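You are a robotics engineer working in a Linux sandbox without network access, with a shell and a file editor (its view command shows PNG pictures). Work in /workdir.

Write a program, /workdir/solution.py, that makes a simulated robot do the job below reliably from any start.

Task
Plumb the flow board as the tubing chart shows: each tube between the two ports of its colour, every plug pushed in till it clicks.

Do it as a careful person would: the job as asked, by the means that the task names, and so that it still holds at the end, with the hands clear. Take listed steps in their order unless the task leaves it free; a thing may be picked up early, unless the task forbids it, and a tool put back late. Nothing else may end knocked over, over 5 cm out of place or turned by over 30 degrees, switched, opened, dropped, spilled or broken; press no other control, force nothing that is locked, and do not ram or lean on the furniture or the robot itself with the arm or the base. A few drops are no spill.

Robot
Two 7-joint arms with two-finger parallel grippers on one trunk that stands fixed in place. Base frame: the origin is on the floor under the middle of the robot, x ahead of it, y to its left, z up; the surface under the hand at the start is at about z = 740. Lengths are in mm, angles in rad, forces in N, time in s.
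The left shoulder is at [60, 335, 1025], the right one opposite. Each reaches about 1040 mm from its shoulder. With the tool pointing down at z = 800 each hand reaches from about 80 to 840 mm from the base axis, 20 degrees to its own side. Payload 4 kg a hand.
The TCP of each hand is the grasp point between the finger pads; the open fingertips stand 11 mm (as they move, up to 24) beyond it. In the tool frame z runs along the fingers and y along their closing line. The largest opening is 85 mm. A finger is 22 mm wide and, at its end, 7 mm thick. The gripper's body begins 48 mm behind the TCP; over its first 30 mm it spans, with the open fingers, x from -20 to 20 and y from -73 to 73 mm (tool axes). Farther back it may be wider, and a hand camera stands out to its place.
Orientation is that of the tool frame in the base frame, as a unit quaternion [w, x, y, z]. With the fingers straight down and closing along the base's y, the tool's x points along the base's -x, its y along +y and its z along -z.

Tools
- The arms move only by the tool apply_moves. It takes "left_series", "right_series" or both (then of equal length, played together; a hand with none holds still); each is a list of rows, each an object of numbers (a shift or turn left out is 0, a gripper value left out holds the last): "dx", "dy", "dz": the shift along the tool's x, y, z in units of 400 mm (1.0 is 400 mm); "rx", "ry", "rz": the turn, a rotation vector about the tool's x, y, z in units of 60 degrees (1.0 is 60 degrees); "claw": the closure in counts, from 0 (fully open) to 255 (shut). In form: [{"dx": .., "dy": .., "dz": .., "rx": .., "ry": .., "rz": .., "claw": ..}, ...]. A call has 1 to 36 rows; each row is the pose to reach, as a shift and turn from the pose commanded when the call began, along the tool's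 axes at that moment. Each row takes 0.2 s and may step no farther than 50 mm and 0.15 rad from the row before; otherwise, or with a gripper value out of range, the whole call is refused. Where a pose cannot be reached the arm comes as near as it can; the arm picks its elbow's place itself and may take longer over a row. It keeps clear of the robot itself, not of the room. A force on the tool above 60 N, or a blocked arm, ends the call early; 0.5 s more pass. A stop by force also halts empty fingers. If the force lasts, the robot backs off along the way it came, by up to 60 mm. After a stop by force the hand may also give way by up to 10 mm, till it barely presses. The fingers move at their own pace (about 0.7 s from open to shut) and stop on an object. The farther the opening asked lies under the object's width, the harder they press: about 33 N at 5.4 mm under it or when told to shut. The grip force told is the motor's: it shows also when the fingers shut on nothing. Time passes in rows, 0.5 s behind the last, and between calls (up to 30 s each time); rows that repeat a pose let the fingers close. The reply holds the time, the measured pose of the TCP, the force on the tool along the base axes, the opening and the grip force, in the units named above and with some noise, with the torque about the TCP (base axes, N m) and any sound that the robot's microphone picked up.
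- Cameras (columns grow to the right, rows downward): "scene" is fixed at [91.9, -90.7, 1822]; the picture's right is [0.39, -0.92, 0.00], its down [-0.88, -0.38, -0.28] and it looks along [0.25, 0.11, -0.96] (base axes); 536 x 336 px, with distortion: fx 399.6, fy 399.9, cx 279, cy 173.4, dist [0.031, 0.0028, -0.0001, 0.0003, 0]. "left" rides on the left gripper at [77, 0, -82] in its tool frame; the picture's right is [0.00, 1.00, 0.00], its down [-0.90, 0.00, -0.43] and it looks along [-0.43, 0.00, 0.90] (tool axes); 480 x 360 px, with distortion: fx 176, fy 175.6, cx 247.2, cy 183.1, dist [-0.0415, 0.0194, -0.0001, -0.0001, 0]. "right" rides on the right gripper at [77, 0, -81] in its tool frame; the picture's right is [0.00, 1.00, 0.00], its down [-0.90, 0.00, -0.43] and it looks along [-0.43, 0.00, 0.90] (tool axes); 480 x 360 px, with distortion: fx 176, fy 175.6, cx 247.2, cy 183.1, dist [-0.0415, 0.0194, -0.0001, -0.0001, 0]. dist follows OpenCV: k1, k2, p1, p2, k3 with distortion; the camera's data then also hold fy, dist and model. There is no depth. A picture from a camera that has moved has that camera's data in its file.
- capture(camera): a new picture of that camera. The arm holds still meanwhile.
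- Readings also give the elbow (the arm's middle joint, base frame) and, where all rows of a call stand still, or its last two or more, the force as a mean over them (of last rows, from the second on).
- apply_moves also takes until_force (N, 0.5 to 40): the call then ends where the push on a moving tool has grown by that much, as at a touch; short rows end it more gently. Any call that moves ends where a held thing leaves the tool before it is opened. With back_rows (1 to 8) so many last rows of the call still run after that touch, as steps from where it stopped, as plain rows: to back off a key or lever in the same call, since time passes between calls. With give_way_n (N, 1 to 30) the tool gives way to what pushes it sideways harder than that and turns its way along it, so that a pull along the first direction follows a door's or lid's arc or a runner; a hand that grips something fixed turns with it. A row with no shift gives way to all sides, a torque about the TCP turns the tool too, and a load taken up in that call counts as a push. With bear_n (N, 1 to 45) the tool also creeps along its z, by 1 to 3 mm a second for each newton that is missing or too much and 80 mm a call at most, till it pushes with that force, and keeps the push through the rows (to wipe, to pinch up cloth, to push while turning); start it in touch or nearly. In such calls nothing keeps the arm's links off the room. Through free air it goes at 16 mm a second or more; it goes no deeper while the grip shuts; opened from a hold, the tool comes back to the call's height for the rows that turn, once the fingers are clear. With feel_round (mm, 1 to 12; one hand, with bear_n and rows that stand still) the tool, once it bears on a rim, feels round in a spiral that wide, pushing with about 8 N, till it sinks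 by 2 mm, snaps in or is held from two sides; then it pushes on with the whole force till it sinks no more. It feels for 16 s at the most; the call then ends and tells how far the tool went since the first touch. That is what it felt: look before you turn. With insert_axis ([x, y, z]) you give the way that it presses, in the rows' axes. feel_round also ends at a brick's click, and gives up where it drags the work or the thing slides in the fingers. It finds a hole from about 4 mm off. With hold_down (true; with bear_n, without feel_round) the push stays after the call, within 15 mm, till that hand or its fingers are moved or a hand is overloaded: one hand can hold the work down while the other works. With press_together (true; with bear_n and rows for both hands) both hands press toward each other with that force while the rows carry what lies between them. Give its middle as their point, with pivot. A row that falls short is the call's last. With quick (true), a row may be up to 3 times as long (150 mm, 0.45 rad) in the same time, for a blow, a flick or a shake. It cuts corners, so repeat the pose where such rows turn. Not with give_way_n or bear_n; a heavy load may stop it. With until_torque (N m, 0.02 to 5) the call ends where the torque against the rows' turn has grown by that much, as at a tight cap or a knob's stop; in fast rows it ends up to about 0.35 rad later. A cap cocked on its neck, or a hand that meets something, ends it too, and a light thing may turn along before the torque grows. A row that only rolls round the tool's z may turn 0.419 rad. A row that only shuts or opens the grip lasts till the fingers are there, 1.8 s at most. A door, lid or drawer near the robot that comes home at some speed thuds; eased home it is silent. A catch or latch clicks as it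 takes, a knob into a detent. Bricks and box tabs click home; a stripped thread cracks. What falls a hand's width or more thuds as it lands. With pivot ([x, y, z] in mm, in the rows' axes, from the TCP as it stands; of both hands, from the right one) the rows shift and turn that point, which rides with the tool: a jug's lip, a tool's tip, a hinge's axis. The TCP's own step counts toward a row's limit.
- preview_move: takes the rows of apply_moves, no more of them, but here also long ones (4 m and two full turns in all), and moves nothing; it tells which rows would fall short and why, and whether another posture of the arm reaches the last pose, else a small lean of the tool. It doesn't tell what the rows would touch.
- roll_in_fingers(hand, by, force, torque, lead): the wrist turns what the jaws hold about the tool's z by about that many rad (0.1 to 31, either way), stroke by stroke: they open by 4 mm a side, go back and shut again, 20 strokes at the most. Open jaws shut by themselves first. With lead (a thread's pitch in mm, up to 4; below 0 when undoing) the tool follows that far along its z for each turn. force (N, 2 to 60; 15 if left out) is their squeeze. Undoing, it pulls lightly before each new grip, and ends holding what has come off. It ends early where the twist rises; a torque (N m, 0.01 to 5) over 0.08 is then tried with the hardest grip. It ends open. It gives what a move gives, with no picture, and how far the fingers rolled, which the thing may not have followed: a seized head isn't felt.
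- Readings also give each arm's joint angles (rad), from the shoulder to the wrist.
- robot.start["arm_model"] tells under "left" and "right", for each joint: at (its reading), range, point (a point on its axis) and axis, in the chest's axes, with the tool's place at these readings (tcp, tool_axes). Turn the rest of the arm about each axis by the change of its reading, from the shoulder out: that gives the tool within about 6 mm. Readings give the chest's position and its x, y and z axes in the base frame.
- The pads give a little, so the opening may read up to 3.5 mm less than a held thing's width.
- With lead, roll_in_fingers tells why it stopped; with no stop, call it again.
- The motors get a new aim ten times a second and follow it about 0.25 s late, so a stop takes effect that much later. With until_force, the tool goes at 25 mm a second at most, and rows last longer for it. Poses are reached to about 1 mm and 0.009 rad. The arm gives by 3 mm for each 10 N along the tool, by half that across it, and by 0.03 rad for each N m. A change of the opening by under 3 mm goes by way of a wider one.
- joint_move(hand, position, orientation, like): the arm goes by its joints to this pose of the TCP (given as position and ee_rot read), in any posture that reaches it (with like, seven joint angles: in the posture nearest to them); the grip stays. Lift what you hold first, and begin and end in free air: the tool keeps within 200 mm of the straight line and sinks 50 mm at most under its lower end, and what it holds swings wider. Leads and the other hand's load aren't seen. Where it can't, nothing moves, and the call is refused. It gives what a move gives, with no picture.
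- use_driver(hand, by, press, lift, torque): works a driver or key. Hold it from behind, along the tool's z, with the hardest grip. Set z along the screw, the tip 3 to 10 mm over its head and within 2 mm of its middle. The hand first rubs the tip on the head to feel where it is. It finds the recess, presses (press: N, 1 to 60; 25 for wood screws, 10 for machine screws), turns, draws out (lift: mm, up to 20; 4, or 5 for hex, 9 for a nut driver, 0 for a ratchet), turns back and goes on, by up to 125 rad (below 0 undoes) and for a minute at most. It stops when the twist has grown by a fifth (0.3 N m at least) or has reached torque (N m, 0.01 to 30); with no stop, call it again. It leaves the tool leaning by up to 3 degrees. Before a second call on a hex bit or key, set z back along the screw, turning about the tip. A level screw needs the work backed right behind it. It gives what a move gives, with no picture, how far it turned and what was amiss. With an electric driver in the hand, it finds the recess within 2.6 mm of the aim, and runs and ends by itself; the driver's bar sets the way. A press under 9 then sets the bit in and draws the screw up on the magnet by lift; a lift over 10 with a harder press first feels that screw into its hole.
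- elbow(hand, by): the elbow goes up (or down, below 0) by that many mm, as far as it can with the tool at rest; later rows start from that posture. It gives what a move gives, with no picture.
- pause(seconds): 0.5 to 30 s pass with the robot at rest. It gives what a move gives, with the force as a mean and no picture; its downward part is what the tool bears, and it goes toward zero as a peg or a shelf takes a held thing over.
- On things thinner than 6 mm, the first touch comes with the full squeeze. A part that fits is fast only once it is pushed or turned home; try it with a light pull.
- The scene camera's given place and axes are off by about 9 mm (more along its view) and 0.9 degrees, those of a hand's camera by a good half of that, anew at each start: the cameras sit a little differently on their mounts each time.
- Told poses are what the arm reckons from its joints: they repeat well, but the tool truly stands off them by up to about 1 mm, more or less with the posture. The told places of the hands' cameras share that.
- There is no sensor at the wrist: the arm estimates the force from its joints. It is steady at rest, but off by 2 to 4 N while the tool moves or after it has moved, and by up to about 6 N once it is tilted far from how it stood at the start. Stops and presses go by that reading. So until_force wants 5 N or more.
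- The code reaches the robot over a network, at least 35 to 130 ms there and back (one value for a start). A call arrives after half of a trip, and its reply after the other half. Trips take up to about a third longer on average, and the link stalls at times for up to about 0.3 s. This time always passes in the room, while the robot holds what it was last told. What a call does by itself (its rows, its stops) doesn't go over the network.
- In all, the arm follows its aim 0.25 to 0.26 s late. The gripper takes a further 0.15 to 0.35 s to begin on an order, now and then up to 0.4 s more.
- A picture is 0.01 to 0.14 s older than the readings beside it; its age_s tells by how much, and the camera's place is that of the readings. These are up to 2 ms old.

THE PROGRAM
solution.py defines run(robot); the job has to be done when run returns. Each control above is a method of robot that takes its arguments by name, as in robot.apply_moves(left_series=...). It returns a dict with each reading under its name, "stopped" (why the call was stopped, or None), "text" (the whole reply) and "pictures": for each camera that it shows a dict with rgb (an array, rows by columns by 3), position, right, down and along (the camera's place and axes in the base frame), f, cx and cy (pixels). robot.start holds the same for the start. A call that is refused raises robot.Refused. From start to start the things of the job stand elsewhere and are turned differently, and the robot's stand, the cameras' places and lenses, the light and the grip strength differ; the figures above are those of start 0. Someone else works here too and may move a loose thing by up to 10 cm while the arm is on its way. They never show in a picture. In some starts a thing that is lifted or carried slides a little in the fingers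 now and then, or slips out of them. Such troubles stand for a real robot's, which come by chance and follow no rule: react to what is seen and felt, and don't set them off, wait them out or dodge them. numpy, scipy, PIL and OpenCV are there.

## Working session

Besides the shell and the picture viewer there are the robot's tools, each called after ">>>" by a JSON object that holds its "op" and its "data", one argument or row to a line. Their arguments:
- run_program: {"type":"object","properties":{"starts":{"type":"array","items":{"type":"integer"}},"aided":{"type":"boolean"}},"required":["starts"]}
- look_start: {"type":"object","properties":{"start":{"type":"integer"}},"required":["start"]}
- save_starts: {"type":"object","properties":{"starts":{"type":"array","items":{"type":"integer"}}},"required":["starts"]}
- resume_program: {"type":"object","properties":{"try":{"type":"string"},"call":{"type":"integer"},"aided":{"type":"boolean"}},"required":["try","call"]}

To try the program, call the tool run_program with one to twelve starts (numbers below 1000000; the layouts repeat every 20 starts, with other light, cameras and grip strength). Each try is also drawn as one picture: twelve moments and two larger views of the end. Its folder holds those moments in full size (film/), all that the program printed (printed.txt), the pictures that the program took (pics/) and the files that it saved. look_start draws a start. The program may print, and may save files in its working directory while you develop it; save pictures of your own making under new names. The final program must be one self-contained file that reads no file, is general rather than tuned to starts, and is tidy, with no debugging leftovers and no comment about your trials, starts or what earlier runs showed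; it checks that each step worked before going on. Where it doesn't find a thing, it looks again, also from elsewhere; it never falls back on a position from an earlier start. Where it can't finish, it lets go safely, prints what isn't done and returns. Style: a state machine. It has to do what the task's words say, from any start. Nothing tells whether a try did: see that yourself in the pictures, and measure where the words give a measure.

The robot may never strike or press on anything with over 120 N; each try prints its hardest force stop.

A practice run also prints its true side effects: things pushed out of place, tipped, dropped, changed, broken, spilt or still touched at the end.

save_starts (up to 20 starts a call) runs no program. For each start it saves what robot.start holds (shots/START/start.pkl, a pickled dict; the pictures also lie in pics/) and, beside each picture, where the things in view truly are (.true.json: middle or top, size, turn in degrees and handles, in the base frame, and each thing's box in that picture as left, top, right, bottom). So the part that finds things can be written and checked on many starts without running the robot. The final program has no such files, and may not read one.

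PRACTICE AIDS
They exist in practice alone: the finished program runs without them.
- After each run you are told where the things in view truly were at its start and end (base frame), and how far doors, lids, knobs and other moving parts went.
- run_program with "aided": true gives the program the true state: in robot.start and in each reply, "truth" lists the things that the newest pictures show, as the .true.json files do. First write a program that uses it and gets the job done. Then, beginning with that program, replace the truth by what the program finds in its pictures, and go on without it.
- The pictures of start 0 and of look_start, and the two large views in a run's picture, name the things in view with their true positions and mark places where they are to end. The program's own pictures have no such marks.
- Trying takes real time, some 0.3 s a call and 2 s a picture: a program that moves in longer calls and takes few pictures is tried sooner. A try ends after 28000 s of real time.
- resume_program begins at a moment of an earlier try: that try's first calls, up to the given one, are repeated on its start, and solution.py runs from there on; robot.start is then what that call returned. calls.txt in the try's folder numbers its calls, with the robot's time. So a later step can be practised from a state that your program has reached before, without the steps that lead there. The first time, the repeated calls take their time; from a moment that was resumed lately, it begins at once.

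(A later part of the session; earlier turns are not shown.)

```bash
cd /workdir && cat src/b_vision.py; cat mk.py dev/log.py dev/tv.py lg.sh
```

```text
# ---------------------------------------------------------------- pictures

def ramp(values, low, high):
    return np.clip((values - low) / (high - low), 0, 1)


def likeness(rgb, colour, white):
    """How much pixels look like a tube colour or like a plug's tan tip, from 0 to 1."""
    hue, saturation, value = np.moveaxis(cv2.cvtColor(rgb, cv2.COLOR_RGB2HSV), -1, 0)
    if colour == "black":
        return ramp(np.log((value + 4) / white), -0.45, -1.3) * ramp(saturation, 0.65, 0.4)
    middle, width, pale, full = {
        "red": (0, 14, 0.3, 0.55), "yellow": (49, 9, 0.42, 0.65), "green": (125, 27, 0.2, 0.42),
        "blue": (222, 20, 0.28, 0.52), "tan": (34, 16, 0.12, 0.3)}[colour]
    away = np.abs(wrapped(hue - middle))
    return ramp(away, width + 10, width) * ramp(saturation, pale, full) * ramp(value, 12, 28)


class Camera:
    """The camera of a picture; `mount` is its shift and turn (rad) from its told place."""

    def __init__(self, picture, mount=np.zeros(6)):
        axes = np.column_stack([picture[key] for key in ("right", "down", "along")])
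        self.picture = picture
        self.position = picture["position"] + axes @ mount[:3]
        self.axes = axes @ Rotation.from_rotvec(mount[3:]).as_matrix()
        self.focal = picture["f"]

    def project(self, points):
        picture = self.picture
        local = (points - self.position) @ self.axes
        depth = np.maximum(local[..., 2], 1.0)
        x, y = np.clip(local[..., 0] / depth, -3, 3), np.clip(local[..., 1] / depth, -3, 3)
        k1, k2, p1, p2, k3 = picture.get("dist", np.zeros(5))
        r2 = x * x + y * y
        radial = 1 + r2 * (k1 + r2 * (k2 + r2 * k3))
        column = x * radial + 2 * p1 * x * y + p2 * (r2 + 2 * x * x)
        row = y * radial + 2 * p2 * x * y + p1 * (r2 + 2 * y * y)
        return np.stack([column * self.focal + picture["cx"],
                         row * picture.get("fy", self.focal) + picture["cy"]], axis=-1)


class View(Camera):
    """A picture that is looked up by points in the room. `hand` is (TCP, tool axes, opening)."""

    def __init__(self, picture, mount=np.zeros(6), gains=np.ones(3), hand=None):
        super().__init__(picture, mount)
        self.rgb = (picture["rgb"] * gains).astype(np.float32)
        self.free = np.ones(self.rgb.shape[:2], np.float32)
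        if hand is not None:
            self._hide_fingers(*hand)
        self.white = np.percentile(self.rgb.max(axis=2)[self.free > 0], 75)
        self._layers = {}

    def _hide_fingers(self, position, axes, width):
        corners = [self.project(position + lattice(*box) @ axes.T) for box in finger_boxes(width)]
        for pad, *links in (corners[:4], corners[4:]):
            for outline in (pad, np.vstack(links[:2]), links[2]):
                cv2.fillConvexPoly(self.free, cv2.convexHull(np.rint(outline).astype(np.int32)), 0)

    def sample(self, image, points):
        """The image's values at points in the room, 0 outside the picture."""
        return self.read(image, self.project(points))

    @staticmethod
    def read(image, pixels, method=cv2.INTER_LINEAR):
        flat = pixels.reshape(-1, 2).astype(np.float32)
        block = np.resize(flat, (len(flat) // 1024 + 1, 1024, 2))
        values = cv2.remap(image, block, None, method).reshape(-1, *image.shape[2:])
        return values[:len(flat)].reshape(pixels.shape[:-1] + image.shape[2:])

    def layers(self, colour):
        """Likeness to the colour, likeness to a plug's tip, and visibility, as one image."""
        if colour not in self._layers:
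            smooth = cv2.GaussianBlur(self.rgb, (0, 0), 0.6)
            maps = [likeness(smooth, name, self.white) * self.free for name in (colour, "tan")]
            self._layers[colour] = np.dstack(maps + [self.free]).astype(np.float32)
        return self._layers[colour]


# ---------------------------------------------------------------- board and chart

def shades(rgb):
    """Brightness and two colour contrasts, on a log scale."""
    mix = np.array([[0.33, 1.2, 0.5], [0.33, -1.2, 0.5], [0.33, 0.0, -1.0]], np.float32)
    return np.log(np.asarray(rgb, np.float32) + 15) @ mix


def pattern(chart):
    """Points on the board, or on its drawing, with their shades."""
    uv = lattice(np.arange(-168.0, 169, 12), np.arange(-92.0, 93, 11))
    uv = uv[np.linalg.norm(uv[:, None] - np.array(list(PORTS.values())), axis=2).min(axis=1) > 10]
    rgb = np.tile(PAPER_RGB if chart else PLATE_RGB, (len(uv), 1))
    for middle, half, radius, _, real, drawn in BLOCKS:
        rgb[outline_gap(uv, middle, half, radius) < 0] = drawn if chart else real
    if chart:
        return on_chart(uv), shades(rgb)
    height = board_height(uv)
    unshaded = height == board_height(uv, margin=8)
    return np.column_stack([uv, height])[unshaded], shades(rgb)[unshaded]


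def find_pattern(views, chart, guesses):
    """The frame, near one of the guesses (x, y, yaw), in which the pattern fits the views best."""
    points, wanted = pattern(chart)
    images = [np.dstack([shades(cv2.GaussianBlur(v.rgb, (0, 0), 1.5)), v.free]) for v in views]

    def score(places, stride=1):
        local, model = points[::stride], wanted[::stride]
        world = (places[:, None, :3] + local[:, :1] * level(places[:, 3:])
                 + local[:, 1:2] * level(places[:, 3:] + 90) + local[:, 2:] * UP)
        total, weight = 0.0, 0.0
        for view, image in zip(views, images):
            seen = view.sample(image, world)
            free = seen[..., 3:] > 0.99
            count = free.sum(axis=1, keepdims=True) + 1e-6
            a, b = ((x - (x * free).sum(axis=1, keepdims=True) / count) * free
                    for x in (seen[..., :3], model))
            norm = np.sqrt((a * a).sum(axis=(1, 2)) * (b * b).sum(axis=(1, 2))) + 1e-6
            share = (count.ravel() / len(local)) ** 2
            total, weight = total + share * (a * b).sum(axis=(1, 2)) / norm, weight + share
        return total / np.maximum(weight, 0.7)

    places = np.insert(np.asarray(guesses, float), 2, TABLE_Z, axis=1)
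    rough = np.concatenate([score(part, 3) for part in np.array_split(places, len(places) // 1500 + 1)])
    fits = [climb(score, place, (10, 10, 6, 4), 8, 100) for place in places[np.argsort(-rough)[:4]]]
    best, quality = max(fits, key=lambda fit: fit[1])
    return Frame(*best), quality


def peak(scores):
    """Row and column of an array's maximum, to a fraction of a cell; None on its rim."""
    row, column = np.unravel_index(scores.argmax(), scores.shape)
    if not (0 < row < scores.shape[0] - 1 and 0 < column < scores.shape[1] - 1):
        return None
    lines = (scores[row - 1:row + 2, column], scores[row, column - 1:column + 2])
    return np.array([row, column]) + [(a - c) / (2 * (a - 2 * b + c) - 1e-9) for a, b, c in lines]


def find_rings(view, board, reach=6.0, cell=0.4):
    """The pixels at the middles of the port rings that the view shows whole."""
    steps = cell * np.arange(-round((11.6 + reach) / cell), round((11.6 + reach) / cell) + 1)
    patch = lattice(steps, steps, [0.0]).reshape(len(steps), len(steps), 3)
    rim = round(reach / cell)
    radius = np.linalg.norm(patch, axis=2)[rim:-rim, rim:-rim]
    ring = ((radius < RING_RADIUS) - 0.6 * (radius < HOLE_RADIUS)).astype(np.float32)
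    ring = cv2.GaussianBlur(ring, (0, 0), 2)
    found = {}
    for name in RINGED_PORTS:
        middle = port_place(board, name)
        if view.sample(view.free, middle + patch[rim:-rim, rim:-rim]).min() < 1:
            continue
        grey = view.sample(view.rgb, middle + patch).mean(axis=2)
        scores = cv2.matchTemplate(grey, ring, cv2.TM_CCOEFF_NORMED)
        best = peak(scores)
        if best is not None and scores.max() > 0.8:
            found[name] = view.project(middle + np.append((best - rim) * cell, 0))
    return found


def calibrate(sightings, board):
    """Fit the board's frame and a camera's mount to (picture, rings) pairs; also the error in px."""
    def misses(x):
        frame, parts = Frame(*x[:4]), []
        for (picture, rings), wobble in zip(sightings, x[10:].reshape(-1, 6)):
            places = np.array([port_place(frame, name) for name in rings])
            parts.append(Camera(picture, x[4:10] + wobble).project(places) - list(rings.values()))
        return np.concatenate(parts).ravel()

    leeway = np.array([1e3, 1e3, 3, 1e3] + [10] * 3 + [0.015] * 3
                      + ([0.3] * 3 + [0.0007] * 3) * len(sightings))
    start = np.zeros(len(leeway))
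    start[:4] = *board.origin[:2], TABLE_Z, board.yaw
    fit = start
    for loss in ("linear", "soft_l1"):
        fit = least_squares(lambda x: np.append(misses(x) / 0.15, (x - start) / leeway), fit,
                            loss=loss, f_scale=2.0, x_scale="jac").x
    return Frame(*fit[:4]), fit[4:10], np.median(np.abs(misses(fit)))


def plate_colour(view, board):
    """The colour in which the view shows the board's grey plate."""
    points, _ = pattern(chart=False)
    places = board.to_base(points[points[:, 2] == PLATE_TOP])
    return np.median(view.sample(view.rgb, places)[view.sample(view.free, places) == 1], axis=0)


def read_chart(view, chart):
    """The two ports of each colour, or None where the view doesn't show that beyond doubt."""
    spot = lattice([-3.0, 0, 3], [-3.0, 0, 3])
    paper = view.sample(view.rgb, chart.to_base(pattern(chart=True)[0]))
    white = np.percentile(paper, 70, axis=0).astype(np.float32)
    routes = {colour: [] for colour in COLOURS}
    for name, uv in PORTS.items():
        places = chart.to_base(on_chart(uv + spot))
        rgb = view.sample(view.rgb, places[None]) * 200 / white
        votes = {colour: np.median(likeness(rgb, colour, 200)) for colour in COLOURS}
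        colour = max(votes, key=votes.get)
        if votes[colour] < 0.3 or view.sample(view.free, places).min() < 1:
            return None
        routes[colour].append(name)
    return routes if all(len(names) == 2 for names in routes.values()) else None


# ---------------------------------------------------------------- plugs

def outline_points(camera, middles, axes, marks):
    """Points on the outlines of plugs as a camera sees them.

    A mark is (along the axis, sideways, bulge of an end face, shift along the axis's image).
    """
    ray = unit(middles - camera.position)
    side = unit(np.cross(axes, ray))
    forward = np.cross(ray, side)
    along, sideways, bulge, shift = (marks[:, k, None] for k in range(4))
    centres = middles[:, None] + along * axes[:, None]
    slant = ((centres - camera.position) * axes[:, None]).sum(axis=2, keepdims=True)
    rim = np.cross(axes, side)[:, None] * np.sign(slant)
    return centres + sideways * side[:, None] + bulge * rim + shift * forward[:, None]


PLUG_ZONES = {
    "body": np.vstack([lattice([-11, -5, 1, 7], [-5, 0, 5], [0], [0]),
                       lattice([BODY[0]], [-3, 3], [-6], [2]), lattice([BODY[1]], [-4.5, 4.5], [5], [-2])]),
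    "left": lattice([-11, -5, 1, 7], [-9.5], [0], [0]),
    "right": lattice([-11, -5, 1, 7], [9.5], [0], [0]),
    "front": lattice([BODY[1]], [-6, 6], [4], [3]),
    "back": lattice([BODY[0]], [-6.5, 6.5], [-3], [-3.5]),
    "neck": lattice([-16, -19, -24], [0], [0], [0]),
    "tip": lattice([15, 18], [0], [0], [0]),
}


def plug_scores(view, colour, middles, axes):
    """How well plugs at these places explain the view: 1 at best, near 0 for nothing there."""
    marks = np.vstack(list(PLUG_ZONES.values()))
    seen = view.sample(view.layers(colour), outline_points(view, middles, axes, marks))
    ends = np.cumsum([len(zone) for zone in PLUG_ZONES.values()])[:-1]
    body, left, right, front, back, neck, tip = (z.mean(axis=1) for z in np.split(seen, ends, axis=1))
    around = np.array([z[:, 0] + 0.4 * (1 - z[:, 2]) for z in (left, right, front, back)])
    ground = 0.6 * around.mean(axis=0) + 0.4 * around.max(axis=0)
    ends_match = 0.15 * (neck[:, 0] - tip[:, 0]) + 0.15 * tip[:, 1] * body[:, 0]
    return 0.7 * (body[:, 0] - ground) + ends_match


def fit_plug(views, colour, guess, spread, swing):
    """The plug near a guess that fits all views best; `swing` is the leeway of its axis."""
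    def score(x):
        size = np.linalg.norm(x[:, 3:], axis=1)
        scores = [plug_scores(view, colour, x[:, :3], unit(x[:, 3:])) for view in views]
        return np.mean(scores, axis=0) - 0.1 * (size - 1) ** 2

    leeway = np.append(np.broadcast_to(spread, 3), np.broadcast_to(swing, 3))
    best, quality = climb(score, np.append(guess.middle, guess.axis), leeway)
    return Plug(best[:3], unit(best[3:]), quality)


def distinct(plugs):
    """The plugs, best first, without those that lie on a better one."""
    kept = []
    for plug in sorted(plugs, key=lambda plug: -plug.score):
        if all(np.linalg.norm(plug.middle - better.middle) > 17 for better in kept):
            kept.append(plug)
    return kept


def search_plugs(views, colour, places, axes, spread, swing, count):
    """The best few plugs that lie apart, starting from all pairs of these places and axes."""
    shown = np.min([view.sample(view.layers(colour), places)[:, 0] for view in views], axis=0)
    places = places[shown > 0.2]
    if not len(places):
        return []
    scores = np.array([np.mean([plug_scores(view, colour, places, np.tile(axis, (len(places), 1)))
                                for view in views], axis=0) for axis in axes])
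    plugs = []
    while len(plugs) < count and scores.max() > 0.1:
        axis, place = np.unravel_index(scores.argmax(), scores.shape)
        plugs.append(fit_plug(views, colour, Plug(places[place], axes[axis]), spread, swing))
        scores[:, np.linalg.norm(places - places[place], axis=1) < 20] = 0
    return distinct(plugs)


def find_lying(view, colour, board, chart):
    """Plugs of a colour that seem to lie flat on the table or on the board."""
    local = lattice(np.arange(-620.0, 720, 4), np.arange(-140.0, 420, 4), [0.0])
    local[:, 2] = board_height(local, margin=3) + BODY[2]
    places = board.to_base(local)
    for share in (0.0, 0.15, 0.3, 0.5):
        sight = chart.to_local(places + share * (view.position - places))
        places = places[np.maximum(sight[:, 2], 0) >= chart_height(sight, margin=0)]
    axes = level(np.arange(0.0, 360, 20))
    return search_plugs([view], colour, places, axes, (2, 2, 0), (0.15, 0.15, 0), count=8)


def crowding(view, plug):
    """From 0 to 1, how surely a tube lies where the fingers would come down beside a plug."""
    spots = lattice(np.arange(-16.0, 13, 1.5), np.r_[-26:-11:1.5, 12:27:1.5], [-5.0])
    places = plug.middle + spots @ turn(UP, heading_of(plug.axis)).T
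    return max(np.percentile(view.sample(view.layers(colour), places)[:, 0], 97) for colour in COLOURS)


def stirred(before, after, colour):
    """Whether something of this colour has moved between two pictures from one place."""
    change = cv2.blur(after.layers(colour)[..., 0] - before.layers(colour)[..., 0], (2, 5))
    say("stirred", np.sum(np.abs(change) > 0.45))
    return np.sum(np.abs(change) > 0.45) > 12


def find_hanging(views, colour, near):
    """The plug that hangs tip down somewhere near a place, or None."""
    span = np.arange(-70.0, 71, 3.5)
    places = near + lattice(span, span, np.arange(-45.0, 61, 3.5))
    axes = unit(lattice(*[[-0.9, -0.35, 0, 0.35, 0.9]] * 2, [-1.0]))
    plugs = search_plugs(views, colour, places, axes, 2.0, 0.12, count=3)
    return plugs[0] if plugs else None


def edge_marks():
    """Marks on a plug's outline, and the same marks 1 mm farther out."""
    sides = [(s, BODY[2]) for s in np.arange(-12.0, 9, 2)] + [(s, TIP[2]) for s in (14, 15.5, 17, 18)]
    sides += [(s, NECK[2]) for s in (-18.5, -17)] + [(s, TUBE_RADIUS) for s in (-23, -25)]
    marks = [((s, sign * r, 0, 0), (0, sign, 0, 0)) for s, r in sides for sign in (-1, 1)]
    for s, radius, offsets in ((BODY[0], BODY[2], (5.2,)), (BODY[1], BODY[2], (4, 5.2)),
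                               (TIP[1], TIP[2] - 0.5, (0.6,))):
        for offset, sign in itertools.product(offsets, (-1, 1)):
            bulge = np.sign(s) * np.sqrt(radius ** 2 - offset ** 2)
            marks.append(((s, sign * offset, bulge, 0), (0, 0, 0, np.sign(s))))
    inner, outward = np.array(marks).transpose(1, 0, 2)
    return inner, inner + outward


def find_edges(view, plug, reach):
    """Pixels on the edges next to a plug's outline, their normals and their weights."""
    inner, outer = (view.project(outline_points(view, plug.middle[None], plug.axis[None], marks)[0])
                    for marks in edge_marks())
    normals = unit(outer - inner)
    steps = np.arange(-4, 4.01, 0.125)
    lines = inner[:, None] + steps[:, None] * normals[:, None]
    profile = view.read(np.sqrt(view.rgb), lines, cv2.INTER_CUBIC)
    slope = np.linalg.norm(profile[:, 12:] - profile[:, :-12], axis=2)
    steps = steps[6:-6]
    crests = slope * (slope == maximum_filter(slope, size=(1, 7)))
    best = (crests * np.exp(-0.5 * (steps / reach) ** 2)).argmax(axis=1)
    weights = ramp(slope[np.arange(len(best)), best], 0.3, 2.0) * (np.abs(steps[best]) < steps[-1])
    weights *= view.read(view.free, lines).min(axis=1)
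    return inner + steps[best, None] * normals, normals, weights


def sharpen_plug(views, plug, leeway=(15, 15, 15, 1, 1, 1)):
    """Fit a plug's outline to the edges in the views; its score is the share of edges that fit."""
    marks, _ = edge_marks()
    start = fit = np.append(plug.middle, plug.axis)

    def misses(x):
        outlines = (v.project(outline_points(v, x[None, :3], unit(x[None, 3:]), marks)[0]) for v in views)
        return np.concatenate([((outline - pixels) * normals).sum(axis=1)
                               for outline, (pixels, normals, _) in zip(outlines, edges)])

    for reach in (2.0, 1.3, 1.0):
        edges = [find_edges(view, Plug(fit[:3], unit(fit[3:])), reach) for view in views]
        weights = np.concatenate([edge[2] for edge in edges])
        fit = least_squares(lambda x: np.append(misses(x) * weights, (x - start) / leeway),
                            fit, loss="cauchy", f_scale=0.4 * reach).x
    return Plug(fit[:3], unit(fit[3:]), np.mean((np.abs(misses(fit)) < 0.8) & (weights > 0.2)))

"""mk.py final | dev [stop-expr] [run call]"""
import sys,re,pickle,base64
src=''.join(open(f'/workdir/src/{n}.py').read() for n in('a_model','b_vision','c_robot','d_job'))
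if sys.argv[1]=='final':
    src=re.sub(r'(?m)^ *say\(.*\n','',src)
else:
    stop=sys.argv[2] if len(sys.argv)>2 else 'False'; res=None
    if len(sys.argv)>3: res=base64.b64encode(pickle.dumps(pickle.load(open(sys.argv[3]+'/snaps.pkl','rb'))[int(sys.argv[4])])).decode()
    src+=open('/workdir/dev/log.py').read()+f'_RESUME={res!r}\n_STOP=lambda job,state: {stop}\n'
compile(src,'solution.py','exec'); open('/workdir/solution.py','w').write(src)


# ---- dev logging
import pickle as _pk, time as _tm
_LOG=open('log.txt','w'); _T0=_tm.time(); _ST={}; _N=[0]; _CAPS={}
def say(*a):
    with np.printoptions(precision=2,suppress=True,linewidth=200): print('   #',*a,file=_LOG,flush=True)
_call=Rig.call
def _logged(self,control,**kw):
    if not _ST: _ST.update({k:v for k,v in self.robot.start.items() if k!='pictures'})
    _N[0]+=1
    try: rep=_call(self,control,**kw)
    except Setback as e:
        print(_N[0],'REFUSED',e,file=_LOG,flush=True); raise
    _ST.update({k:v for k,v in rep.items() if k!='pictures'})
    head='%d t%.1f r%.0f %s'%(_N[0],_ST['time'],_tm.time()-_T0,control.replace('apply_',''))
    if control=='capture':
        c=kw['camera']; pic=rep['pictures'][c]; h=[x for x in self.hands if x.name==c]
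        name='c%03d_%s'%(_N[0],c)
        d=dict(pic={k:v for k,v in pic.items() if k!='rgb'},png=cv2.imencode('.png',pic['rgb'][...,::-1])[1],state={k:v for k,v in _ST.items() if k!='arm_model'})
        if h: d.update(mount=h[0].mount,gains=h[0].gains,board=h[0].board and (*h[0].board.origin,h[0].board.yaw),plug=h[0].plug and (h[0].plug.middle,h[0].plug.axis))
        j=_JOB[0]; d.update(colour=getattr(j,'colour',None),chart=j.chart and (*j.chart.origin,j.chart.yaw),step=_JOB[1])
        _pk.dump(d,open(name+'.pkl','wb')); print(head,name,file=_LOG,flush=True)
    else:
        hs=[h for h in self.hands if h.name+'_series' in kw or kw.get('hand')==h.name]
        extra=[x for x in rep['text'].split('\n') if not x.startswith(('left_','right_','chest','time','left joints','right joints'))]
        opts={k:v for k,v in kw.items() if k in('until_force','bear_n','feel_round','seconds')}
        print(head,*['| %s %s h%.0f l%.0f F%s w%.1f g%.0f q%s'%(h.name[0].upper(),h.position.tolist(),h.heading,h.lean,np.round(h.force).astype(int).tolist(),h.width,_ST[h.name+'_grasp_force'],np.round(_ST[h.name+'_joint angles'],1).tolist()) for h in hs],opts or '',extra or '',file=_LOG,flush=True)
    return rep
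Rig.call=_logged
_JOB=[None,None]
def _snap(job):
    def fr(f): return f and (*f.origin,f.yaw)
    def enc(v):
        if isinstance(v,Frame): return ('F',fr(v))
        if isinstance(v,Plug): return ('P',(v.middle,v.axis,v.score))
        if isinstance(v,Hand): return ('H',v.name)
        if isinstance(v,list): return ('L',[enc(x) for x in v])
        return ('V',v)
    return dict(job={k:enc(v) for k,v in vars(job).items() if k not in('rig','hands')},hands=[{k:enc(v) for k,v in vars(h).items()} for h in job.rig.hands])
def _restore(job,snap):
    def dec(e):
        t,v=e
        return Frame(*v) if t=='F' else Plug(*v) if t=='P' else job.rig.hands[v=='right'] if t=='H' else [dec(x) for x in v] if t=='L' else v
    for k,e in snap['job'].items(): setattr(job,k,dec(e))
    for h,d in zip(job.rig.hands,snap['hands']):
        for k,e in d.items(): setattr(h,k,dec(e))
_SNAPS={}
_step=Job.step
def _lstep(self,state):
    _JOB[:]=self,state.name
    if _RESUME and not _SNAPS:
        import base64
        snap=_pk.loads(base64.b64decode(_RESUME)); _restore(self,snap); state=State[snap['state']]; _N[0]=snap['n']; _JOB[1]=state.name
    _SNAPS[_N[0]]=dict(_snap(self),state=state.name,n=_N[0]); _pk.dump(_SNAPS,open('snaps.pkl','wb'))
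    print('==',state.name,getattr(self,'colour',None),'after call',_N[0],file=_LOG,flush=True)
    if _STOP(self,state): return State.DONE
    return _step(self,state)
Job.step=_lstep
_print=print
def print(*a,**k):
    if 'file' not in k: _print('!!',*a,file=_LOG,flush=True)
    _print(*a,**k)
import pickle,json,sys,time
exec(open('src/a_model.py').read()+open('src/b_vision.py').read())
np.set_printoptions(precision=2,suppress=True,linewidth=170)
def hand(st,h):
    q=st[h+'_ee_rot']; return np.array(st[h+'_position']),Rotation.from_quat(q[1:]+q[:1]).as_matrix(),st[h+'_width']
def truth(s):
    th={}
    for c in ('scene','left','right'):
        for t in json.load(open(f'shots/{s}/pics/000_{c}.true.json'))['things']: th[(t['name'],tuple(t['centre']))]=t
    return list(th.values())
def load(f):
    d=pickle.load(open(f,'rb'))
    if 'png' in d: d['pic']['rgb']=cv2.imdecode(d['png'],1)[...,::-1].copy()
    return d
def pview(f,mount=None):
    d=load(f); h='left' if 'left' in f else 'right'
    v=View(d['pic'],d.get('mount',np.zeros(6)) if mount is None else mount,d.get('gains',np.ones(3)),hand=hand(d['state'],h)); v.d=d; v.hand=hand(d['state'],h)
    v.board=d.get('board') and Frame(*d['board']); v.chart=d.get('chart') and Frame(*d['chart']); v.truth=d['state'].get('truth',[]); v.name=f
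    return v
def tplugs(v,col): return [np.array(t['centre']) for t in v.truth if t['name']==col+' tube plug']
import glob
#!/bin/bash
# lg.sh runno pattern width
for r in /workdir/runs/$1_*; do echo "--- $r $(grep -E '^[0-9]+ t' $r/log.txt | tail -1 | cut -d' ' -f1-3)"; grep -E "$2" $r/log.txt | sed -e 's/array(//g; s/np.float64(//g; s/np.float32(//g; s/Plug(middle=//g; s/  */ /g; s/\(\.[0-9][0-9]\)[0-9]*/\1/g' | cut -c1-${3:-200}; done
```

```bash
cd /workdir && ./lg.sh 017 '^==|!!|hanging|sharp|now|final|held' 170
```

```text
--- /workdir/runs/017_start0 259 t395.9 r623
== FIND_BOARD None after call 0
== CALIBRATE None after call 3
== READ_CHART None after call 29
== CHOOSE_TUBE None after call 32
== PICK_UP yellow after call 32
== CATCH yellow after call 43
 # hanging [382.92, -49.62, 938.23]), axis=[ 0.02, -0.05, -1. ]), score=0.81)) [385. -50. 925.]
 # sharp [383.44, -49.52, 938.61]), axis=[-0.02, -0.07, -1. ]), score=0.85))
 # now [383.28, -48.38, 938.61]), axis=[ 0. , -0.07, -1. ]), score=0.97))
 # now [382.75, -49.45, 938.61]), axis=[-0.01, -0.04, -1. ]), score=0.97)) 0.69
 # final [382.76, -50.12, 938.2 ]), axis=[-0.05, -0.11, -0.99]), score=0.80))
 # held [ 3.64, 0. , 21.02]), axis=[0.56, 0. , 0.83]), score=0.0)
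== SWAP yellow after call 55
== CATCH yellow after call 59
 # hanging [384.14, 39.24, 953.46]), axis=[-0.12, -0.27, -0.96]), score=0.91)) [385. 50. 925.]
 # sharp [384.82, 38.92, 954.46]), axis=[-0.11, -0.25, -0.96]), score=0.94))
 # now [390.31, 56.56, 954.46]), axis=[-0.22, -0.21, -0.95]), score=0.93))
 # now [390.89, 57.64, 954.45]), axis=[-0.2 , -0.21, -0.96]), score=0.82)) 19.68
 # hanging [391.46, 50.74, 952.5 ]), axis=[-0.1 , -0.21, -0.97]), score=0.91)) [384.82 38.92 954.46]
 # sharp [391.89, 50.28, 952.93]), axis=[-0.1 , -0.23, -0.97]), score=0.95))
 # now [394.54, 57.61, 952.93]), axis=[-0.17, -0.31, -0.93]), score=0.98))
 # now [395.17, 59.47, 952.92]), axis=[-0.15, -0.32, -0.94]), score=0.76)) 9.75
 # hanging [392.5 , 51.33, 951.83]), axis=[-0.1 , -0.19, -0.98]), score=0.92)) [391.89 50.28 952.93]
 # sharp [393.08, 50.93, 952.38]), axis=[-0.1 , -0.21, -0.97]), score=0.95))
 # now [394.15, 49.71, 952.38]), axis=[-0.16, -0.21, -0.97]), score=0.99))
 # now [392.97, 50.66, 952.38]), axis=[-0.06, -0.24, -0.97]), score=0.89)) 0.29
 # final [393.01, 50.72, 952.44]), axis=[-0.09, -0.21, -0.97]), score=0.93))
 # held [ 3.64, 0. , 20.57]), axis=[0.66, 0. , 0.75]), score=0.0)
== PLUG_IN yellow after call 90
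102 t168.1 r227 moves | L [344.8, 122.3, 818.8] h70 l34 F[0, 1, -2] w13.5 g32 q[0.7, 0.7, 0.8, 2.2, -1.2, 1.2, -0.2] {'bear_n': 12, 'feel_round': 5} ['the left tool went 
== PLUG_IN yellow after call 107
== CHOOSE_TUBE yellow after call 118
== PICK_UP red after call 118
== CATCH red after call 129
 # hanging [397.24, -57.35, 908.96]), axis=[ 0.01, -0.05, -1. ]), score=0.94)) [385. -50. 925.]
 # sharp [396.96, -57.21, 909.42]), axis=[-0.02, -0.09, -1. ]), score=0.76))
 # now [394.45, -54.07, 909.42]), axis=[ 0.03, -0.09, -1. ]), score=0.99))
 # now [394.15, -54.25, 909.41]), axis=[ 0.01, -0.07, -1. ]), score=0.93)) 4.07
 # hanging [394.48, -53.9 , 909.13]), axis=[ 0.02, -0.03, -1. ]), score=0.98)) [396.96 -57.21 909.42]
 # sharp [394.49, -54.26, 909.09]), axis=[ 0.02, -0.08, -1. ]), score=0.82))
 # now [394.69, -56.89, 909.09]), axis=[ 0.05, -0.08, -1. ]), score=0.99))
 # now [394.58, -55.24, 909.07]), axis=[-0. , -0.07, -1. ]), score=0.89)) 0.98
 # final [394.36, -54.52, 908.98]), axis=[ 0.01, -0.1 , -1. ]), score=0.87))
 # held [ 4.22, -0. , 20.5 ]), axis=[ 0.66, -0. , 0.75]), score=0.0)
== SWAP red after call 152
== CATCH red after call 156
 # hanging [381.52, 51.62, 922.1 ]), axis=[-0.05, -0.1 , -0.99]), score=0.99)) [385. 50. 925.]
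 # sharp [381.97, 50.04, 922.37]), axis=[-0.04, -0.06, -1. ]), score=0.96))
 # now [383.38, 55.69, 922.37]), axis=[-0.05, -0.1 , -0.99]), score=0.99))
 # now [383.63, 54.56, 922.37]), axis=[-0.04, -0.11, -0.99]), score=0.86)) 4.81
 # hanging [384.31, 53.42, 920.81]), axis=[-0.05, -0.08, -1. ]), score=0.99)) [381.97 50.04 922.37]
 # sharp [384.26, 52.68, 921.7 ]), axis=[-0.03, -0.05, -1. ]), score=0.93))
 # now [384.26, 52.68, 921.7 ]), axis=[-0.03, -0.05, -1. ]), score=1.0))
 # now [384.16, 53.46, 921.7 ]), axis=[-0.03, -0.1 , -0.99]), score=0.84)) 0.78
 # final [384.14, 52.83, 921.74]), axis=[-0.03, -0.06, -1. ]), score=0.91))
 # held [ 4.26, 0. , 20.25]), axis=[0.66, 0. , 0.75]), score=0.0)
== PLUG_IN red after call 178
== PLUG_IN red after call 190
== CHOOSE_TUBE red after call 201
== PICK_UP black after call 201
== CATCH black after call 212
 # hanging [382.01, 40.21, 917.21]), axis=[-0.06, 0.11, -0.99]), score=0.59)) [385. 50. 925.]
 # sharp [381.95, 38.61, 918.7 ]), axis=[-0.07, 0.03, -1. ]), score=0.93))
 # now [384.36, 33.37, 918.7 ]), axis=[-0.08, 0.12, -0.99]), score=0.76))
 # now [381.93, 38.58, 918.7 ]), axis=[-0.11, 0.11, -0.99]), score=0.89)) 0.03
 # final [381.93, 38.56, 918.73]), axis=[-0.07, 0.03, -1. ]), score=0.94))
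 # held [ 4.02, -0. , 19.57]), axis=[0.56, 0. , 0.83]), score=0.0)
== SWAP black after call 226
== CATCH black after call 230
 # hanging [416.84, -49.95, 927.82]), axis=[-0.21, -0.18, -0.96]), score=0.67)) [385. -50. 925.]
 # sharp [417.23, -50.19, 928.29]), axis=[-0.22, -0.19, -0.96]), score=0.72))
 # now [417.16, -49.73, 928.29]), axis=[-0.2 , -0.08, -0.98]), score=0.94))
 # now [417.13, -57.05, 926.5 ]), axis=[-0.24, -0.08, -0.97]), score=0.86)) 7.09
 # hanging [416.71, -50.6 , 926.64]), axis=[-0.21, -0.21, -0.96]), score=0.67)) [417.23 -50.19 928.29]
 # sharp [417.09, -50.84, 927. ]), axis=[-0.21, -0.19, -0.96]), score=0.76))
 # now [419.31, -59.46, 927. ]), axis=[-0.16, -0.2 , -0.97]), score=0.94))
 # now [418.41, -57.99, 927.01]), axis=[-0.23, -0.19, -0.95]), score=0.91)) 7.26
 # hanging [416.53, -50.46, 926.1 ]), axis=[-0.2 , -0.17, -0.96]), score=0.66)) [417.09 -50.84 927. ]
 # sharp [417.15, -50.78, 927.75]), axis=[-0.21, -0.21, -0.96]), score=0.77))
 # now [411.44, -56.94, 927.75]), axis=[-0.15, -0.17, -0.97]), score=0.95))
 # now [412.75, -54.77, 927.76]), axis=[-0.16, -0.13, -0.98]), score=0.91)) 5.94
!! catch (black): the hanging plug doesn't stay between the fingers
--- /workdir/runs/017_start12 90 t141.1 r183
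== FIND_BOARD None after call 0
== CALIBRATE None after call 3
== READ_CHART None after call 29
== CHOOSE_TUBE None after call 32
== PICK_UP yellow after call 32
== CATCH yellow after call 43
 # hanging [460.96, -42.66, 935.1 ]), axis=[ 0.01, -0.14, -0.99]), score=0.51)) [460. -50. 925.]
 # sharp [462.1 , -42.05, 936.94]), axis=[-0.01, 0.02, -1. ]), score=0.97))
 # now [462.71, -40.98, 936.94]), axis=[-0.01, -0.01, -1. ]), score=0.81))
 # now [462.79, -43.02, 936.93]), axis=[-0.01, -0. , -1. ]), score=0.97)) 1.18
 # final [462.5 , -43.27, 936.54]), axis=[-0.01, 0. , -1. ]), score=0.75))
 # held [ 3.93, 0. , 20.29]), axis=[ 0.56, -0. , 0.83]), score=0.0)
== SWAP yellow after call 58
== CATCH yellow after call 62
 # hanging [463.45, 47.29, 953.76]), axis=[ 0.02, -0.23, -0.97]), score=0.61)) [460. 50. 925.]
 # sharp [465.18, 47.47, 953.65]), axis=[ 0.02, -0.24, -0.97]), score=0.88))
 # now [467.14, 65.67, 953.65]), axis=[-0.12, -0.15, -0.98]), score=0.72))
 # now [467.71, 66.01, 953.65]), axis=[-0.11, -0.22, -0.97]), score=0.71)) 18.71
 # hanging [463.53, 49.06, 951.99]), axis=[ 0.01, -0.24, -0.97]), score=0.59)) [465.18 47.47 953.65]
 # sharp [465.08, 49.56, 952.13]), axis=[ 0.01, -0.27, -0.96]), score=0.90))
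 # now [466.64, 59.39, 952.13]), axis=[-0.02, -0.36, -0.93]), score=0.74))
 # now [467.31, 60.05, 952.12]), axis=[-0.02, -0.36, -0.93]), score=0.73)) 10.72
 # hanging [464.2 , 48.94, 952.24]), axis=[ 0.01, -0.27, -0.96]), score=0.61)) [465.08 49.56 952.13]
 # sharp [465.72, 49.78, 951.85]), axis=[ 0.02, -0.26, -0.97]), score=0.88))
 # now [460.19, 53.09, 951.85]), axis=[-0.04, -0.26, -0.97]), score=0.79))
 # now [462.01, 51.55, 951.85]), axis=[-0.04, -0.2 , -0.98]), score=0.91)) 4.11
!! catch (yellow): the hanging plug doesn't stay between the fingers
--- /workdir/runs/017_start14 124 t195.8 r286
== FIND_BOARD None after call 0
== CALIBRATE None after call 3
== READ_CHART None after call 29
== CHOOSE_TUBE None after call 32
== PICK_UP yellow after call 32
== CATCH yellow after call 43
 # hanging [387.9 , -44.64, 935.11]), axis=[-0.08, -0.21, -0.97]), score=0.52)) [385. -50. 925.]
 # sharp [387.37, -44.84, 937.17]), axis=[-0.06, -0.12, -0.99]), score=0.67))
 # now [387.92, -45.64, 937.17]), axis=[-0.09, -0.01, -1. ]), score=0.94))
 # now [388.26, -44.88, 937.17]), axis=[ 0.02, 0.05, -1. ]), score=0.89)) 0.89
 # final [387.71, -45.33, 936.93]), axis=[-0.06, -0.1 , -0.99]), score=0.67))
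 # held [ 3.83, 0. , 19.92]), axis=[ 0.56, -0. , 0.83]), score=0.0)
== SWAP yellow after call 55
== CATCH yellow after call 59
 # hanging [387.41, 38.04, 955.88]), axis=[-0.03, -0.27, -0.96]), score=0.89)) [385. 50. 925.]
 # sharp [388.09, 38. , 956.42]), axis=[-0.05, -0.27, -0.96]), score=0.91))
 # now [391.69, 57.54, 956.42]), axis=[-0.14, -0.16, -0.98]), score=0.97))
 # now [391.74, 58.51, 956.41]), axis=[-0.15, -0.17, -0.97]), score=0.84)) 20.83
 # hanging [388.94, 50.31, 952.74]), axis=[-0.05, -0.23, -0.97]), score=0.83)) [388.09 38. 956.42]
 # sharp [389.25, 50.64, 953.43]), axis=[-0.06, -0.26, -0.96]), score=0.97))
 # now [392.38, 62.4 , 953.43]), axis=[-0.12, -0.35, -0.93]), score=0.99))
 # now [392.97, 63.73, 953.43]), axis=[-0.12, -0.34, -0.93]), score=0.89)) 13.60
 # hanging [390.09, 53.43, 952.23]), axis=[-0.02, -0.12, -0.99]), score=0.91)) [389.25 50.64 953.43]
 # sharp [389.64, 52.06, 952.85]), axis=[-0.06, -0.21, -0.98]), score=0.93))
 # now [389.26, 51.92, 952.85]), axis=[-0.09, -0.2 , -0.98]), score=0.99))
 # now [389.3 , 51.99, 952.84]), axis=[-0.05, -0.21, -0.98]), score=0.89)) 0.34
 # final [389.6 , 51.87, 952.93]), axis=[-0.06, -0.2 , -0.98]), score=0.89))
 # held [ 3.8 , 0. , 20.73]), axis=[0.66, 0. , 0.76]), score=0.0)
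== PLUG_IN yellow after call 90
102 t165.2 r232 moves | L [375.7, 17.0, 815.4] h70 l35 F[0, 0, 3] w13.7 g36 q[0.5, 0.7, 0.2, 2.0, -1.2, 0.8, -0.6] {'bear_n': 12, 'feel_round': 5} ['the left tool went si
== PLUG_IN yellow after call 107
== CHOOSE_TUBE yellow after call 118
== PICK_UP red after call 118
!! pick_up (red): the right hand didn't arrive: out of reach
--- /workdir/runs/017_start16 44 t80.0 r78
== FIND_BOARD None after call 0
== CALIBRATE None after call 3
== READ_CHART None after call 29
== CHOOSE_TUBE None after call 32
== PICK_UP yellow after call 32
== CATCH yellow after call 43
!! catch (yellow): the right hand didn't arrive: out of reach
--- /workdir/runs/017_start3 89 t142.7 r185
== FIND_BOARD None after call 0
== CALIBRATE None after call 3
== READ_CHART None after call 29
== CHOOSE_TUBE None after call 32
== PICK_UP yellow after call 32
== CATCH yellow after call 43
 # hanging [386.95, -43.12, 934.94]), axis=[ 0. , 0.02, -1. ]), score=0.75)) [385. -50. 925.]
 # sharp [387.41, -43.08, 935.25]), axis=[-0.02, -0. , -1. ]), score=0.92))
 # now [387.76, -44.78, 935.25]), axis=[ 0. , -0.03, -1. ]), score=0.99))
 # now [387.8 , -44.77, 935.24]), axis=[-0.01, 0.03, -1. ]), score=0.89)) 1.73
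 # final [387.72, -43.86, 935.3 ]), axis=[-0.03, -0. , -1. ]), score=0.80))
 # held [ 4.24, -0. , 20.69]), axis=[ 0.56, -0. , 0.83]), score=0.0)
== SWAP yellow after call 56
== CATCH yellow after call 60
 # hanging [390.24, 49.07, 954.23]), axis=[ 0.13, -0.13, -0.98]), score=0.73)) [385. 50. 925.]
 # sharp [391.31, 48.01, 954.94]), axis=[ 0.05, -0.26, -0.96]), score=0.88))
 # now [395.03, 69.04, 954.94]), axis=[-0.08, -0.25, -0.97]), score=0.81))
 # now [395.34, 69.43, 954.94]), axis=[-0.05, -0.25, -0.97]), score=0.76)) 21.79
 # hanging [389.27, 48.69, 953.53]), axis=[ 0.02, -0.35, -0.94]), score=0.67)) [391.31 48.01 954.94]
 # sharp [391.13, 50.91, 952.82]), axis=[ 0.02, -0.29, -0.96]), score=0.94))
 # now [393.33, 62.75, 952.82]), axis=[-0.01, -0.39, -0.92]), score=0.86))
 # now [394.03, 63.89, 952.81]), axis=[-0.01, -0.39, -0.92]), score=0.71)) 13.30
 # hanging [390.37, 53.55, 949.64]), axis=[ 0.08, 0. , -1. ]), score=0.71)) [391.13 50.91 952.82]
 # sharp [391.5 , 51.34, 951.95]), axis=[ 0.03, -0.26, -0.97]), score=0.88))
 # now [386.83, 54.28, 951.95]), axis=[-0.02, -0.28, -0.96]), score=0.98))
 # now [387.74, 53.18, 951.96]), axis=[ 0.02, -0.27, -0.96]), score=0.89)) 4.18
!! catch (yellow): the hanging plug doesn't stay between the fingers
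--- /workdir/runs/017_start5 171 t265.9 r412
== FIND_BOARD None after call 0
== CALIBRATE None after call 3
== READ_CHART None after call 29
== CHOOSE_TUBE None after call 32
== PICK_UP yellow after call 32
== CATCH yellow after call 43
 # hanging [467.22, -45.69, 938.55]), axis=[ 0.03, -0.05, -1. ]), score=0.91)) [460. -50. 925.]
 # sharp [467.55, -46.32, 938.33]), axis=[-0.01, -0.05, -1. ]), score=0.81))
 # now [467.99, -43.82, 938.33]), axis=[ 0.04, -0.06, -1. ]), score=0.99))
 # now [467.26, -44.85, 938.33]), axis=[-0.01, -0.06, -1. ]), score=1.0)) 1.49
 # final [466.6 , -46.86, 937.71]), axis=[-0.02, -0.06, -1. ]), score=0.71))
 # held [ 4.09, 0. , 20.65]), axis=[0.56, 0. , 0.83]), score=0.0)
== SWAP yellow after call 56
== CATCH yellow after call 60
 # hanging [463.09, 49.02, 956.11]), axis=[-0.06, -0.21, -0.98]), score=0.82)) [460. 50. 925.]
 # sharp [463.9 , 48.75, 956.62]), axis=[-0.06, -0.24, -0.97]), score=0.90))
 # now [467.56, 65.58, 956.62]), axis=[-0.18, -0.23, -0.96]), score=0.94))
 # now [468. , 66.74, 956.62]), axis=[-0.19, -0.23, -0.96]), score=0.84)) 18.44
 # hanging [464.23, 51.16, 953.68]), axis=[-0.05, -0.2 , -0.98]), score=0.87)) [463.9 48.75 956.62]
 # sharp [464.87, 50.22, 953.87]), axis=[-0.07, -0.25, -0.96]), score=0.91))
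 # now [467.99, 62.87, 953.87]), axis=[-0.11, -0.32, -0.94]), score=0.94))
 # now [468.98, 63.69, 953.86]), axis=[-0.13, -0.32, -0.94]), score=0.84)) 14.07
 # hanging [465.39, 51.37, 952.83]), axis=[-0.05, -0.24, -0.97]), score=0.87)) [464.87 50.22 953.87]
 # sharp [466.19, 50.44, 953.83]), axis=[-0.08, -0.26, -0.96]), score=0.90))
 # now [466.19, 50.44, 953.83]), axis=[-0.08, -0.26, -0.96]), score=1.0))
 # now [465.98, 50.65, 953.83]), axis=[-0.07, -0.25, -0.97]), score=0.91)) 0.28
 # final [466.2 , 50.42, 953.93]), axis=[-0.08, -0.24, -0.97]), score=0.92))
 # held [ 4.19, -0. , 20.56]), axis=[0.66, 0. , 0.75]), score=0.0)
== PLUG_IN yellow after call 91
== PLUG_IN yellow after call 104
== CHOOSE_TUBE yellow after call 115
== PICK_UP red after call 115
== CATCH red after call 126
 # hanging [471.21, -53.16, 915.25]), axis=[ 0.04, -0.08, -1. ]), score=0.96)) [460. -50. 925.]
 # sharp [470.63, -53.09, 915.49]), axis=[ 0.01, -0.1 , -0.99]), score=0.86))
 # now [469.8 , -52.53, 915.49]), axis=[ 0. , -0.1, -1. ]), score=0.99))
 # now [469.66, -53.84, 915.5 ]), axis=[ 0. , -0.1, -1. ]), score=0.97)) 1.23
 # final [470.3 , -52.69, 915.88]), axis=[ 0.01, -0.1 , -0.99]), score=0.84))
 # held [ 3.93, -0. , 20.13]), axis=[0.56, 0. , 0.83]), score=0.0)
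== SWAP red after call 138
== CATCH red after call 142
 # hanging [453.41, 51.58, 924.09]), axis=[-0.2 , 0.21, -0.96]), score=0.89)) [460. 50. 925.]
 # sharp [453.4 , 51.46, 924.56]), axis=[-0.22, 0.19, -0.96]), score=0.72))
 # now [453.45, 51.25, 924.56]), axis=[-0.25, 0.18, -0.95]), score=0.99))
 # now [452.87, 55.26, 924.55]), axis=[-0.24, 0.18, -0.95]), score=0.84)) 3.83
 # hanging [453.41, 51.65, 923.69]), axis=[-0.19, 0.21, -0.96]), score=0.89)) [453.4 51.46 924.56]
 # sharp [453.18, 51. , 924.73]), axis=[-0.24, 0.2 , -0.95]), score=0.77))
 # now [452.67, 49.94, 924.73]), axis=[-0.27, 0.17, -0.95]), score=0.99))
 # now [453.71, 55.69, 924.72]), axis=[-0.24, 0.18, -0.96]), score=0.86)) 4.72
 # hanging [453.15, 51.41, 923.67]), axis=[-0.21, 0.19, -0.96]), score=0.91)) [453.18 51. 924.73]
 # sharp [452.98, 51.81, 924.19]), axis=[-0.22, 0.23, -0.95]), score=0.76))
 # now [453.72, 51.94, 924.19]), axis=[-0.22, 0.23, -0.95]), score=0.99))
 # now [448.13, 56.19, 924.2 ]), axis=[-0.23, 0.22, -0.95]), score=0.91)) 6.53
!! catch (red): the hanging plug doesn't stay between the fingers
```

```bash
cd /workdir && cat mont.py; ls runs/017_start3 | tr '\n' ' '; cat dev/x.py dev/kin.py
```

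```text
import sys,cv2,numpy as np,pickle,glob
# mont.py out cols scale files...
out,cols,sc=sys.argv[1],int(sys.argv[2]),float(sys.argv[3])
ims=[]
for f in sys.argv[4:]:
    d=pickle.load(open(f,'rb')) if f.endswith('pkl') else None
    im=cv2.imread(f) if d is None else cv2.imdecode(d['png'],1) if 'png' in d else d['pic']['rgb'][...,::-1]
    if im.shape[:2]==(360,480): im=im[::-1,::-1]
    im=cv2.resize(np.ascontiguousarray(im),None,fx=sc,fy=sc,interpolation=cv2.INTER_CUBIC if sc>1 else cv2.INTER_AREA)
    cv2.putText(im,f.replace('runs/','').replace('_start','s')[:-4],(3,14),0,0.5,(0,255,255),1)
    ims.append(im)
H=max(i.shape[0] for i in ims);W=max(i.shape[1] for i in ims)
rows=-(-len(ims)//cols); o=np.zeros((rows*H,cols*W,3),np.uint8)
for k,i in enumerate(ims): o[k//cols*H:k//cols*H+i.shape[0],k%cols*W:k%cols*W+i.shape[1]]=i
cv2.imwrite('/workdir/v/'+out+'.png',o)
c005_left.pkl c007_left.pkl c009_left.pkl c011_left.pkl c013_left.pkl c015_left.pkl c018_right.pkl c020_right.pkl c022_right.pkl c024_right.pkl c026_right.pkl c028_right.pkl c031_left.pkl c034_left.pkl c035_right.pkl c037_right.pkl c039_right.pkl c047_left.pkl c049_left.pkl c051_left.pkl c053_left.pkl c056_left.pkl c064_right.pkl c066_right.pkl c068_right.pkl c070_right.pkl c073_right.pkl c075_right.pkl c077_right.pkl c079_right.pkl c082_right.pkl c084_right.pkl c086_right.pkl c088_right.pkl calls.txt film film.png log.txt pics printed.txt snaps.pkl solution.py def X(robot):
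    import base64
    job=Job(robot); _JOB[:]=job,'X'
    snap=_pk.loads(base64.b64decode(_RESUME)); _restore(job,snap)
    job.rig.call('pause',seconds=0.5)
    return job,job.rig,*job.hands
def tp(tag,col='blue'):
    print(tag,_ST['time'],[(t['centre'],t['yaw'],t['tilt']) for t in _ST['truth'] if t['name']==col+' tube plug'])
class Chain:
    def __init__(s,start,h):
        m=start['arm_model'][h]; C=np.array(start['chest axes']).T; o=np.array(start['chest position'])
        s.at=np.array(m['at']); s.lim=np.array(m['range']); s.pt=np.array(m['point'])@C.T+o
        s.ax=np.array([unit(C@a) for a in np.array(m['axis'])]); s.tcp=C@m['tcp']+o; s.R=C@np.array(m['tool_axes']).T
        s.K=[np.array([[0,-a[2],a[1]],[a[2],0,-a[0]],[-a[1],a[0],0]]) for a in s.ax]; s.K2=[k@k for k in s.K]
    def fk(s,q):
        R=np.eye(3); t=np.zeros(3); P=np.empty((7,3)); A=np.empty((7,3))
        for i,d in enumerate(q-s.at):
            P[i]=R@s.pt[i]+t; A[i]=R@s.ax[i]
            R=R@(np.eye(3)+np.sin(d)*s.K[i]+(1-np.cos(d))*s.K2[i]); t=P[i]-R@s.pt[i]
        return R@s.tcp+t,R@s.R,P,A
    def ik(s,q,p,R,W=np.ones(7),it=8):
        q=np.array(q,float)
        for _ in range(it):
            p0,R0,P,A=s.fk(q); e=np.r_[(p-p0)/1000,Rot.from_matrix(R@R0.T).as_rotvec()]
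            if abs(e).max()<2e-4: break
            J=np.c_[np.cross(A,p0-P)/1000,A].T*W
            q+=W*(J.T@np.linalg.solve(J@J.T+1e-5*np.eye(6),e))
        return q,abs(e).max()
    def follow(s,q,p,R,W=np.ones(7)):
        p0,R0,_,_=s.fk(np.array(q)); r=Rot.from_matrix(R0.T@R).as_rotvec()
        for f in np.linspace(0,1,21)[1:]: q,e=s.ik(q,p0+(p-p0)*f,R0@Rot.from_rotvec(r*f).as_matrix(),W)
        return q
```

```bash
cd /workdir && python mont.py a 3 1.0 runs/017_start3/c0{66,68,70,77,79,88}_right.pkl $(ls runs/017_start5/c1[4-7]*_right.pkl | sed -n '3p;4p;8p'); ls runs/017_start5/c1[4-7]*; ls runs/017_start0/c2[3-5]*; ls runs/017_start3/film
```

```text
runs/017_start5/c146_right.pkl
runs/017_start5/c148_right.pkl
runs/017_start5/c150_right.pkl
runs/017_start5/c152_right.pkl
runs/017_start5/c155_right.pkl
runs/017_start5/c157_right.pkl
runs/017_start5/c159_right.pkl
runs/017_start5/c161_right.pkl
runs/017_start5/c164_right.pkl
runs/017_start5/c166_right.pkl
runs/017_start5/c168_right.pkl
runs/017_start5/c170_right.pkl
runs/017_start0/c234_left.pkl
runs/017_start0/c236_left.pkl
runs/017_start0/c238_left.pkl
runs/017_start0/c240_left.pkl
runs/017_start0/c243_left.pkl
runs/017_start0/c245_left.pkl
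runs/017_start0/c247_left.pkl
runs/017_start0/c249_left.pkl
runs/017_start0/c252_left.pkl
runs/017_start0/c254_left.pkl
runs/017_start0/c256_left.pkl
runs/017_start0/c258_left.pkl
00_0s.png
01_17s.png
02_28s.png
03_41s.png
04_55s.png
05_66s.png
06_72s.png
07_85s.png
08_97s.png
09_114s.png
10_129s.png
11_143s.png
```

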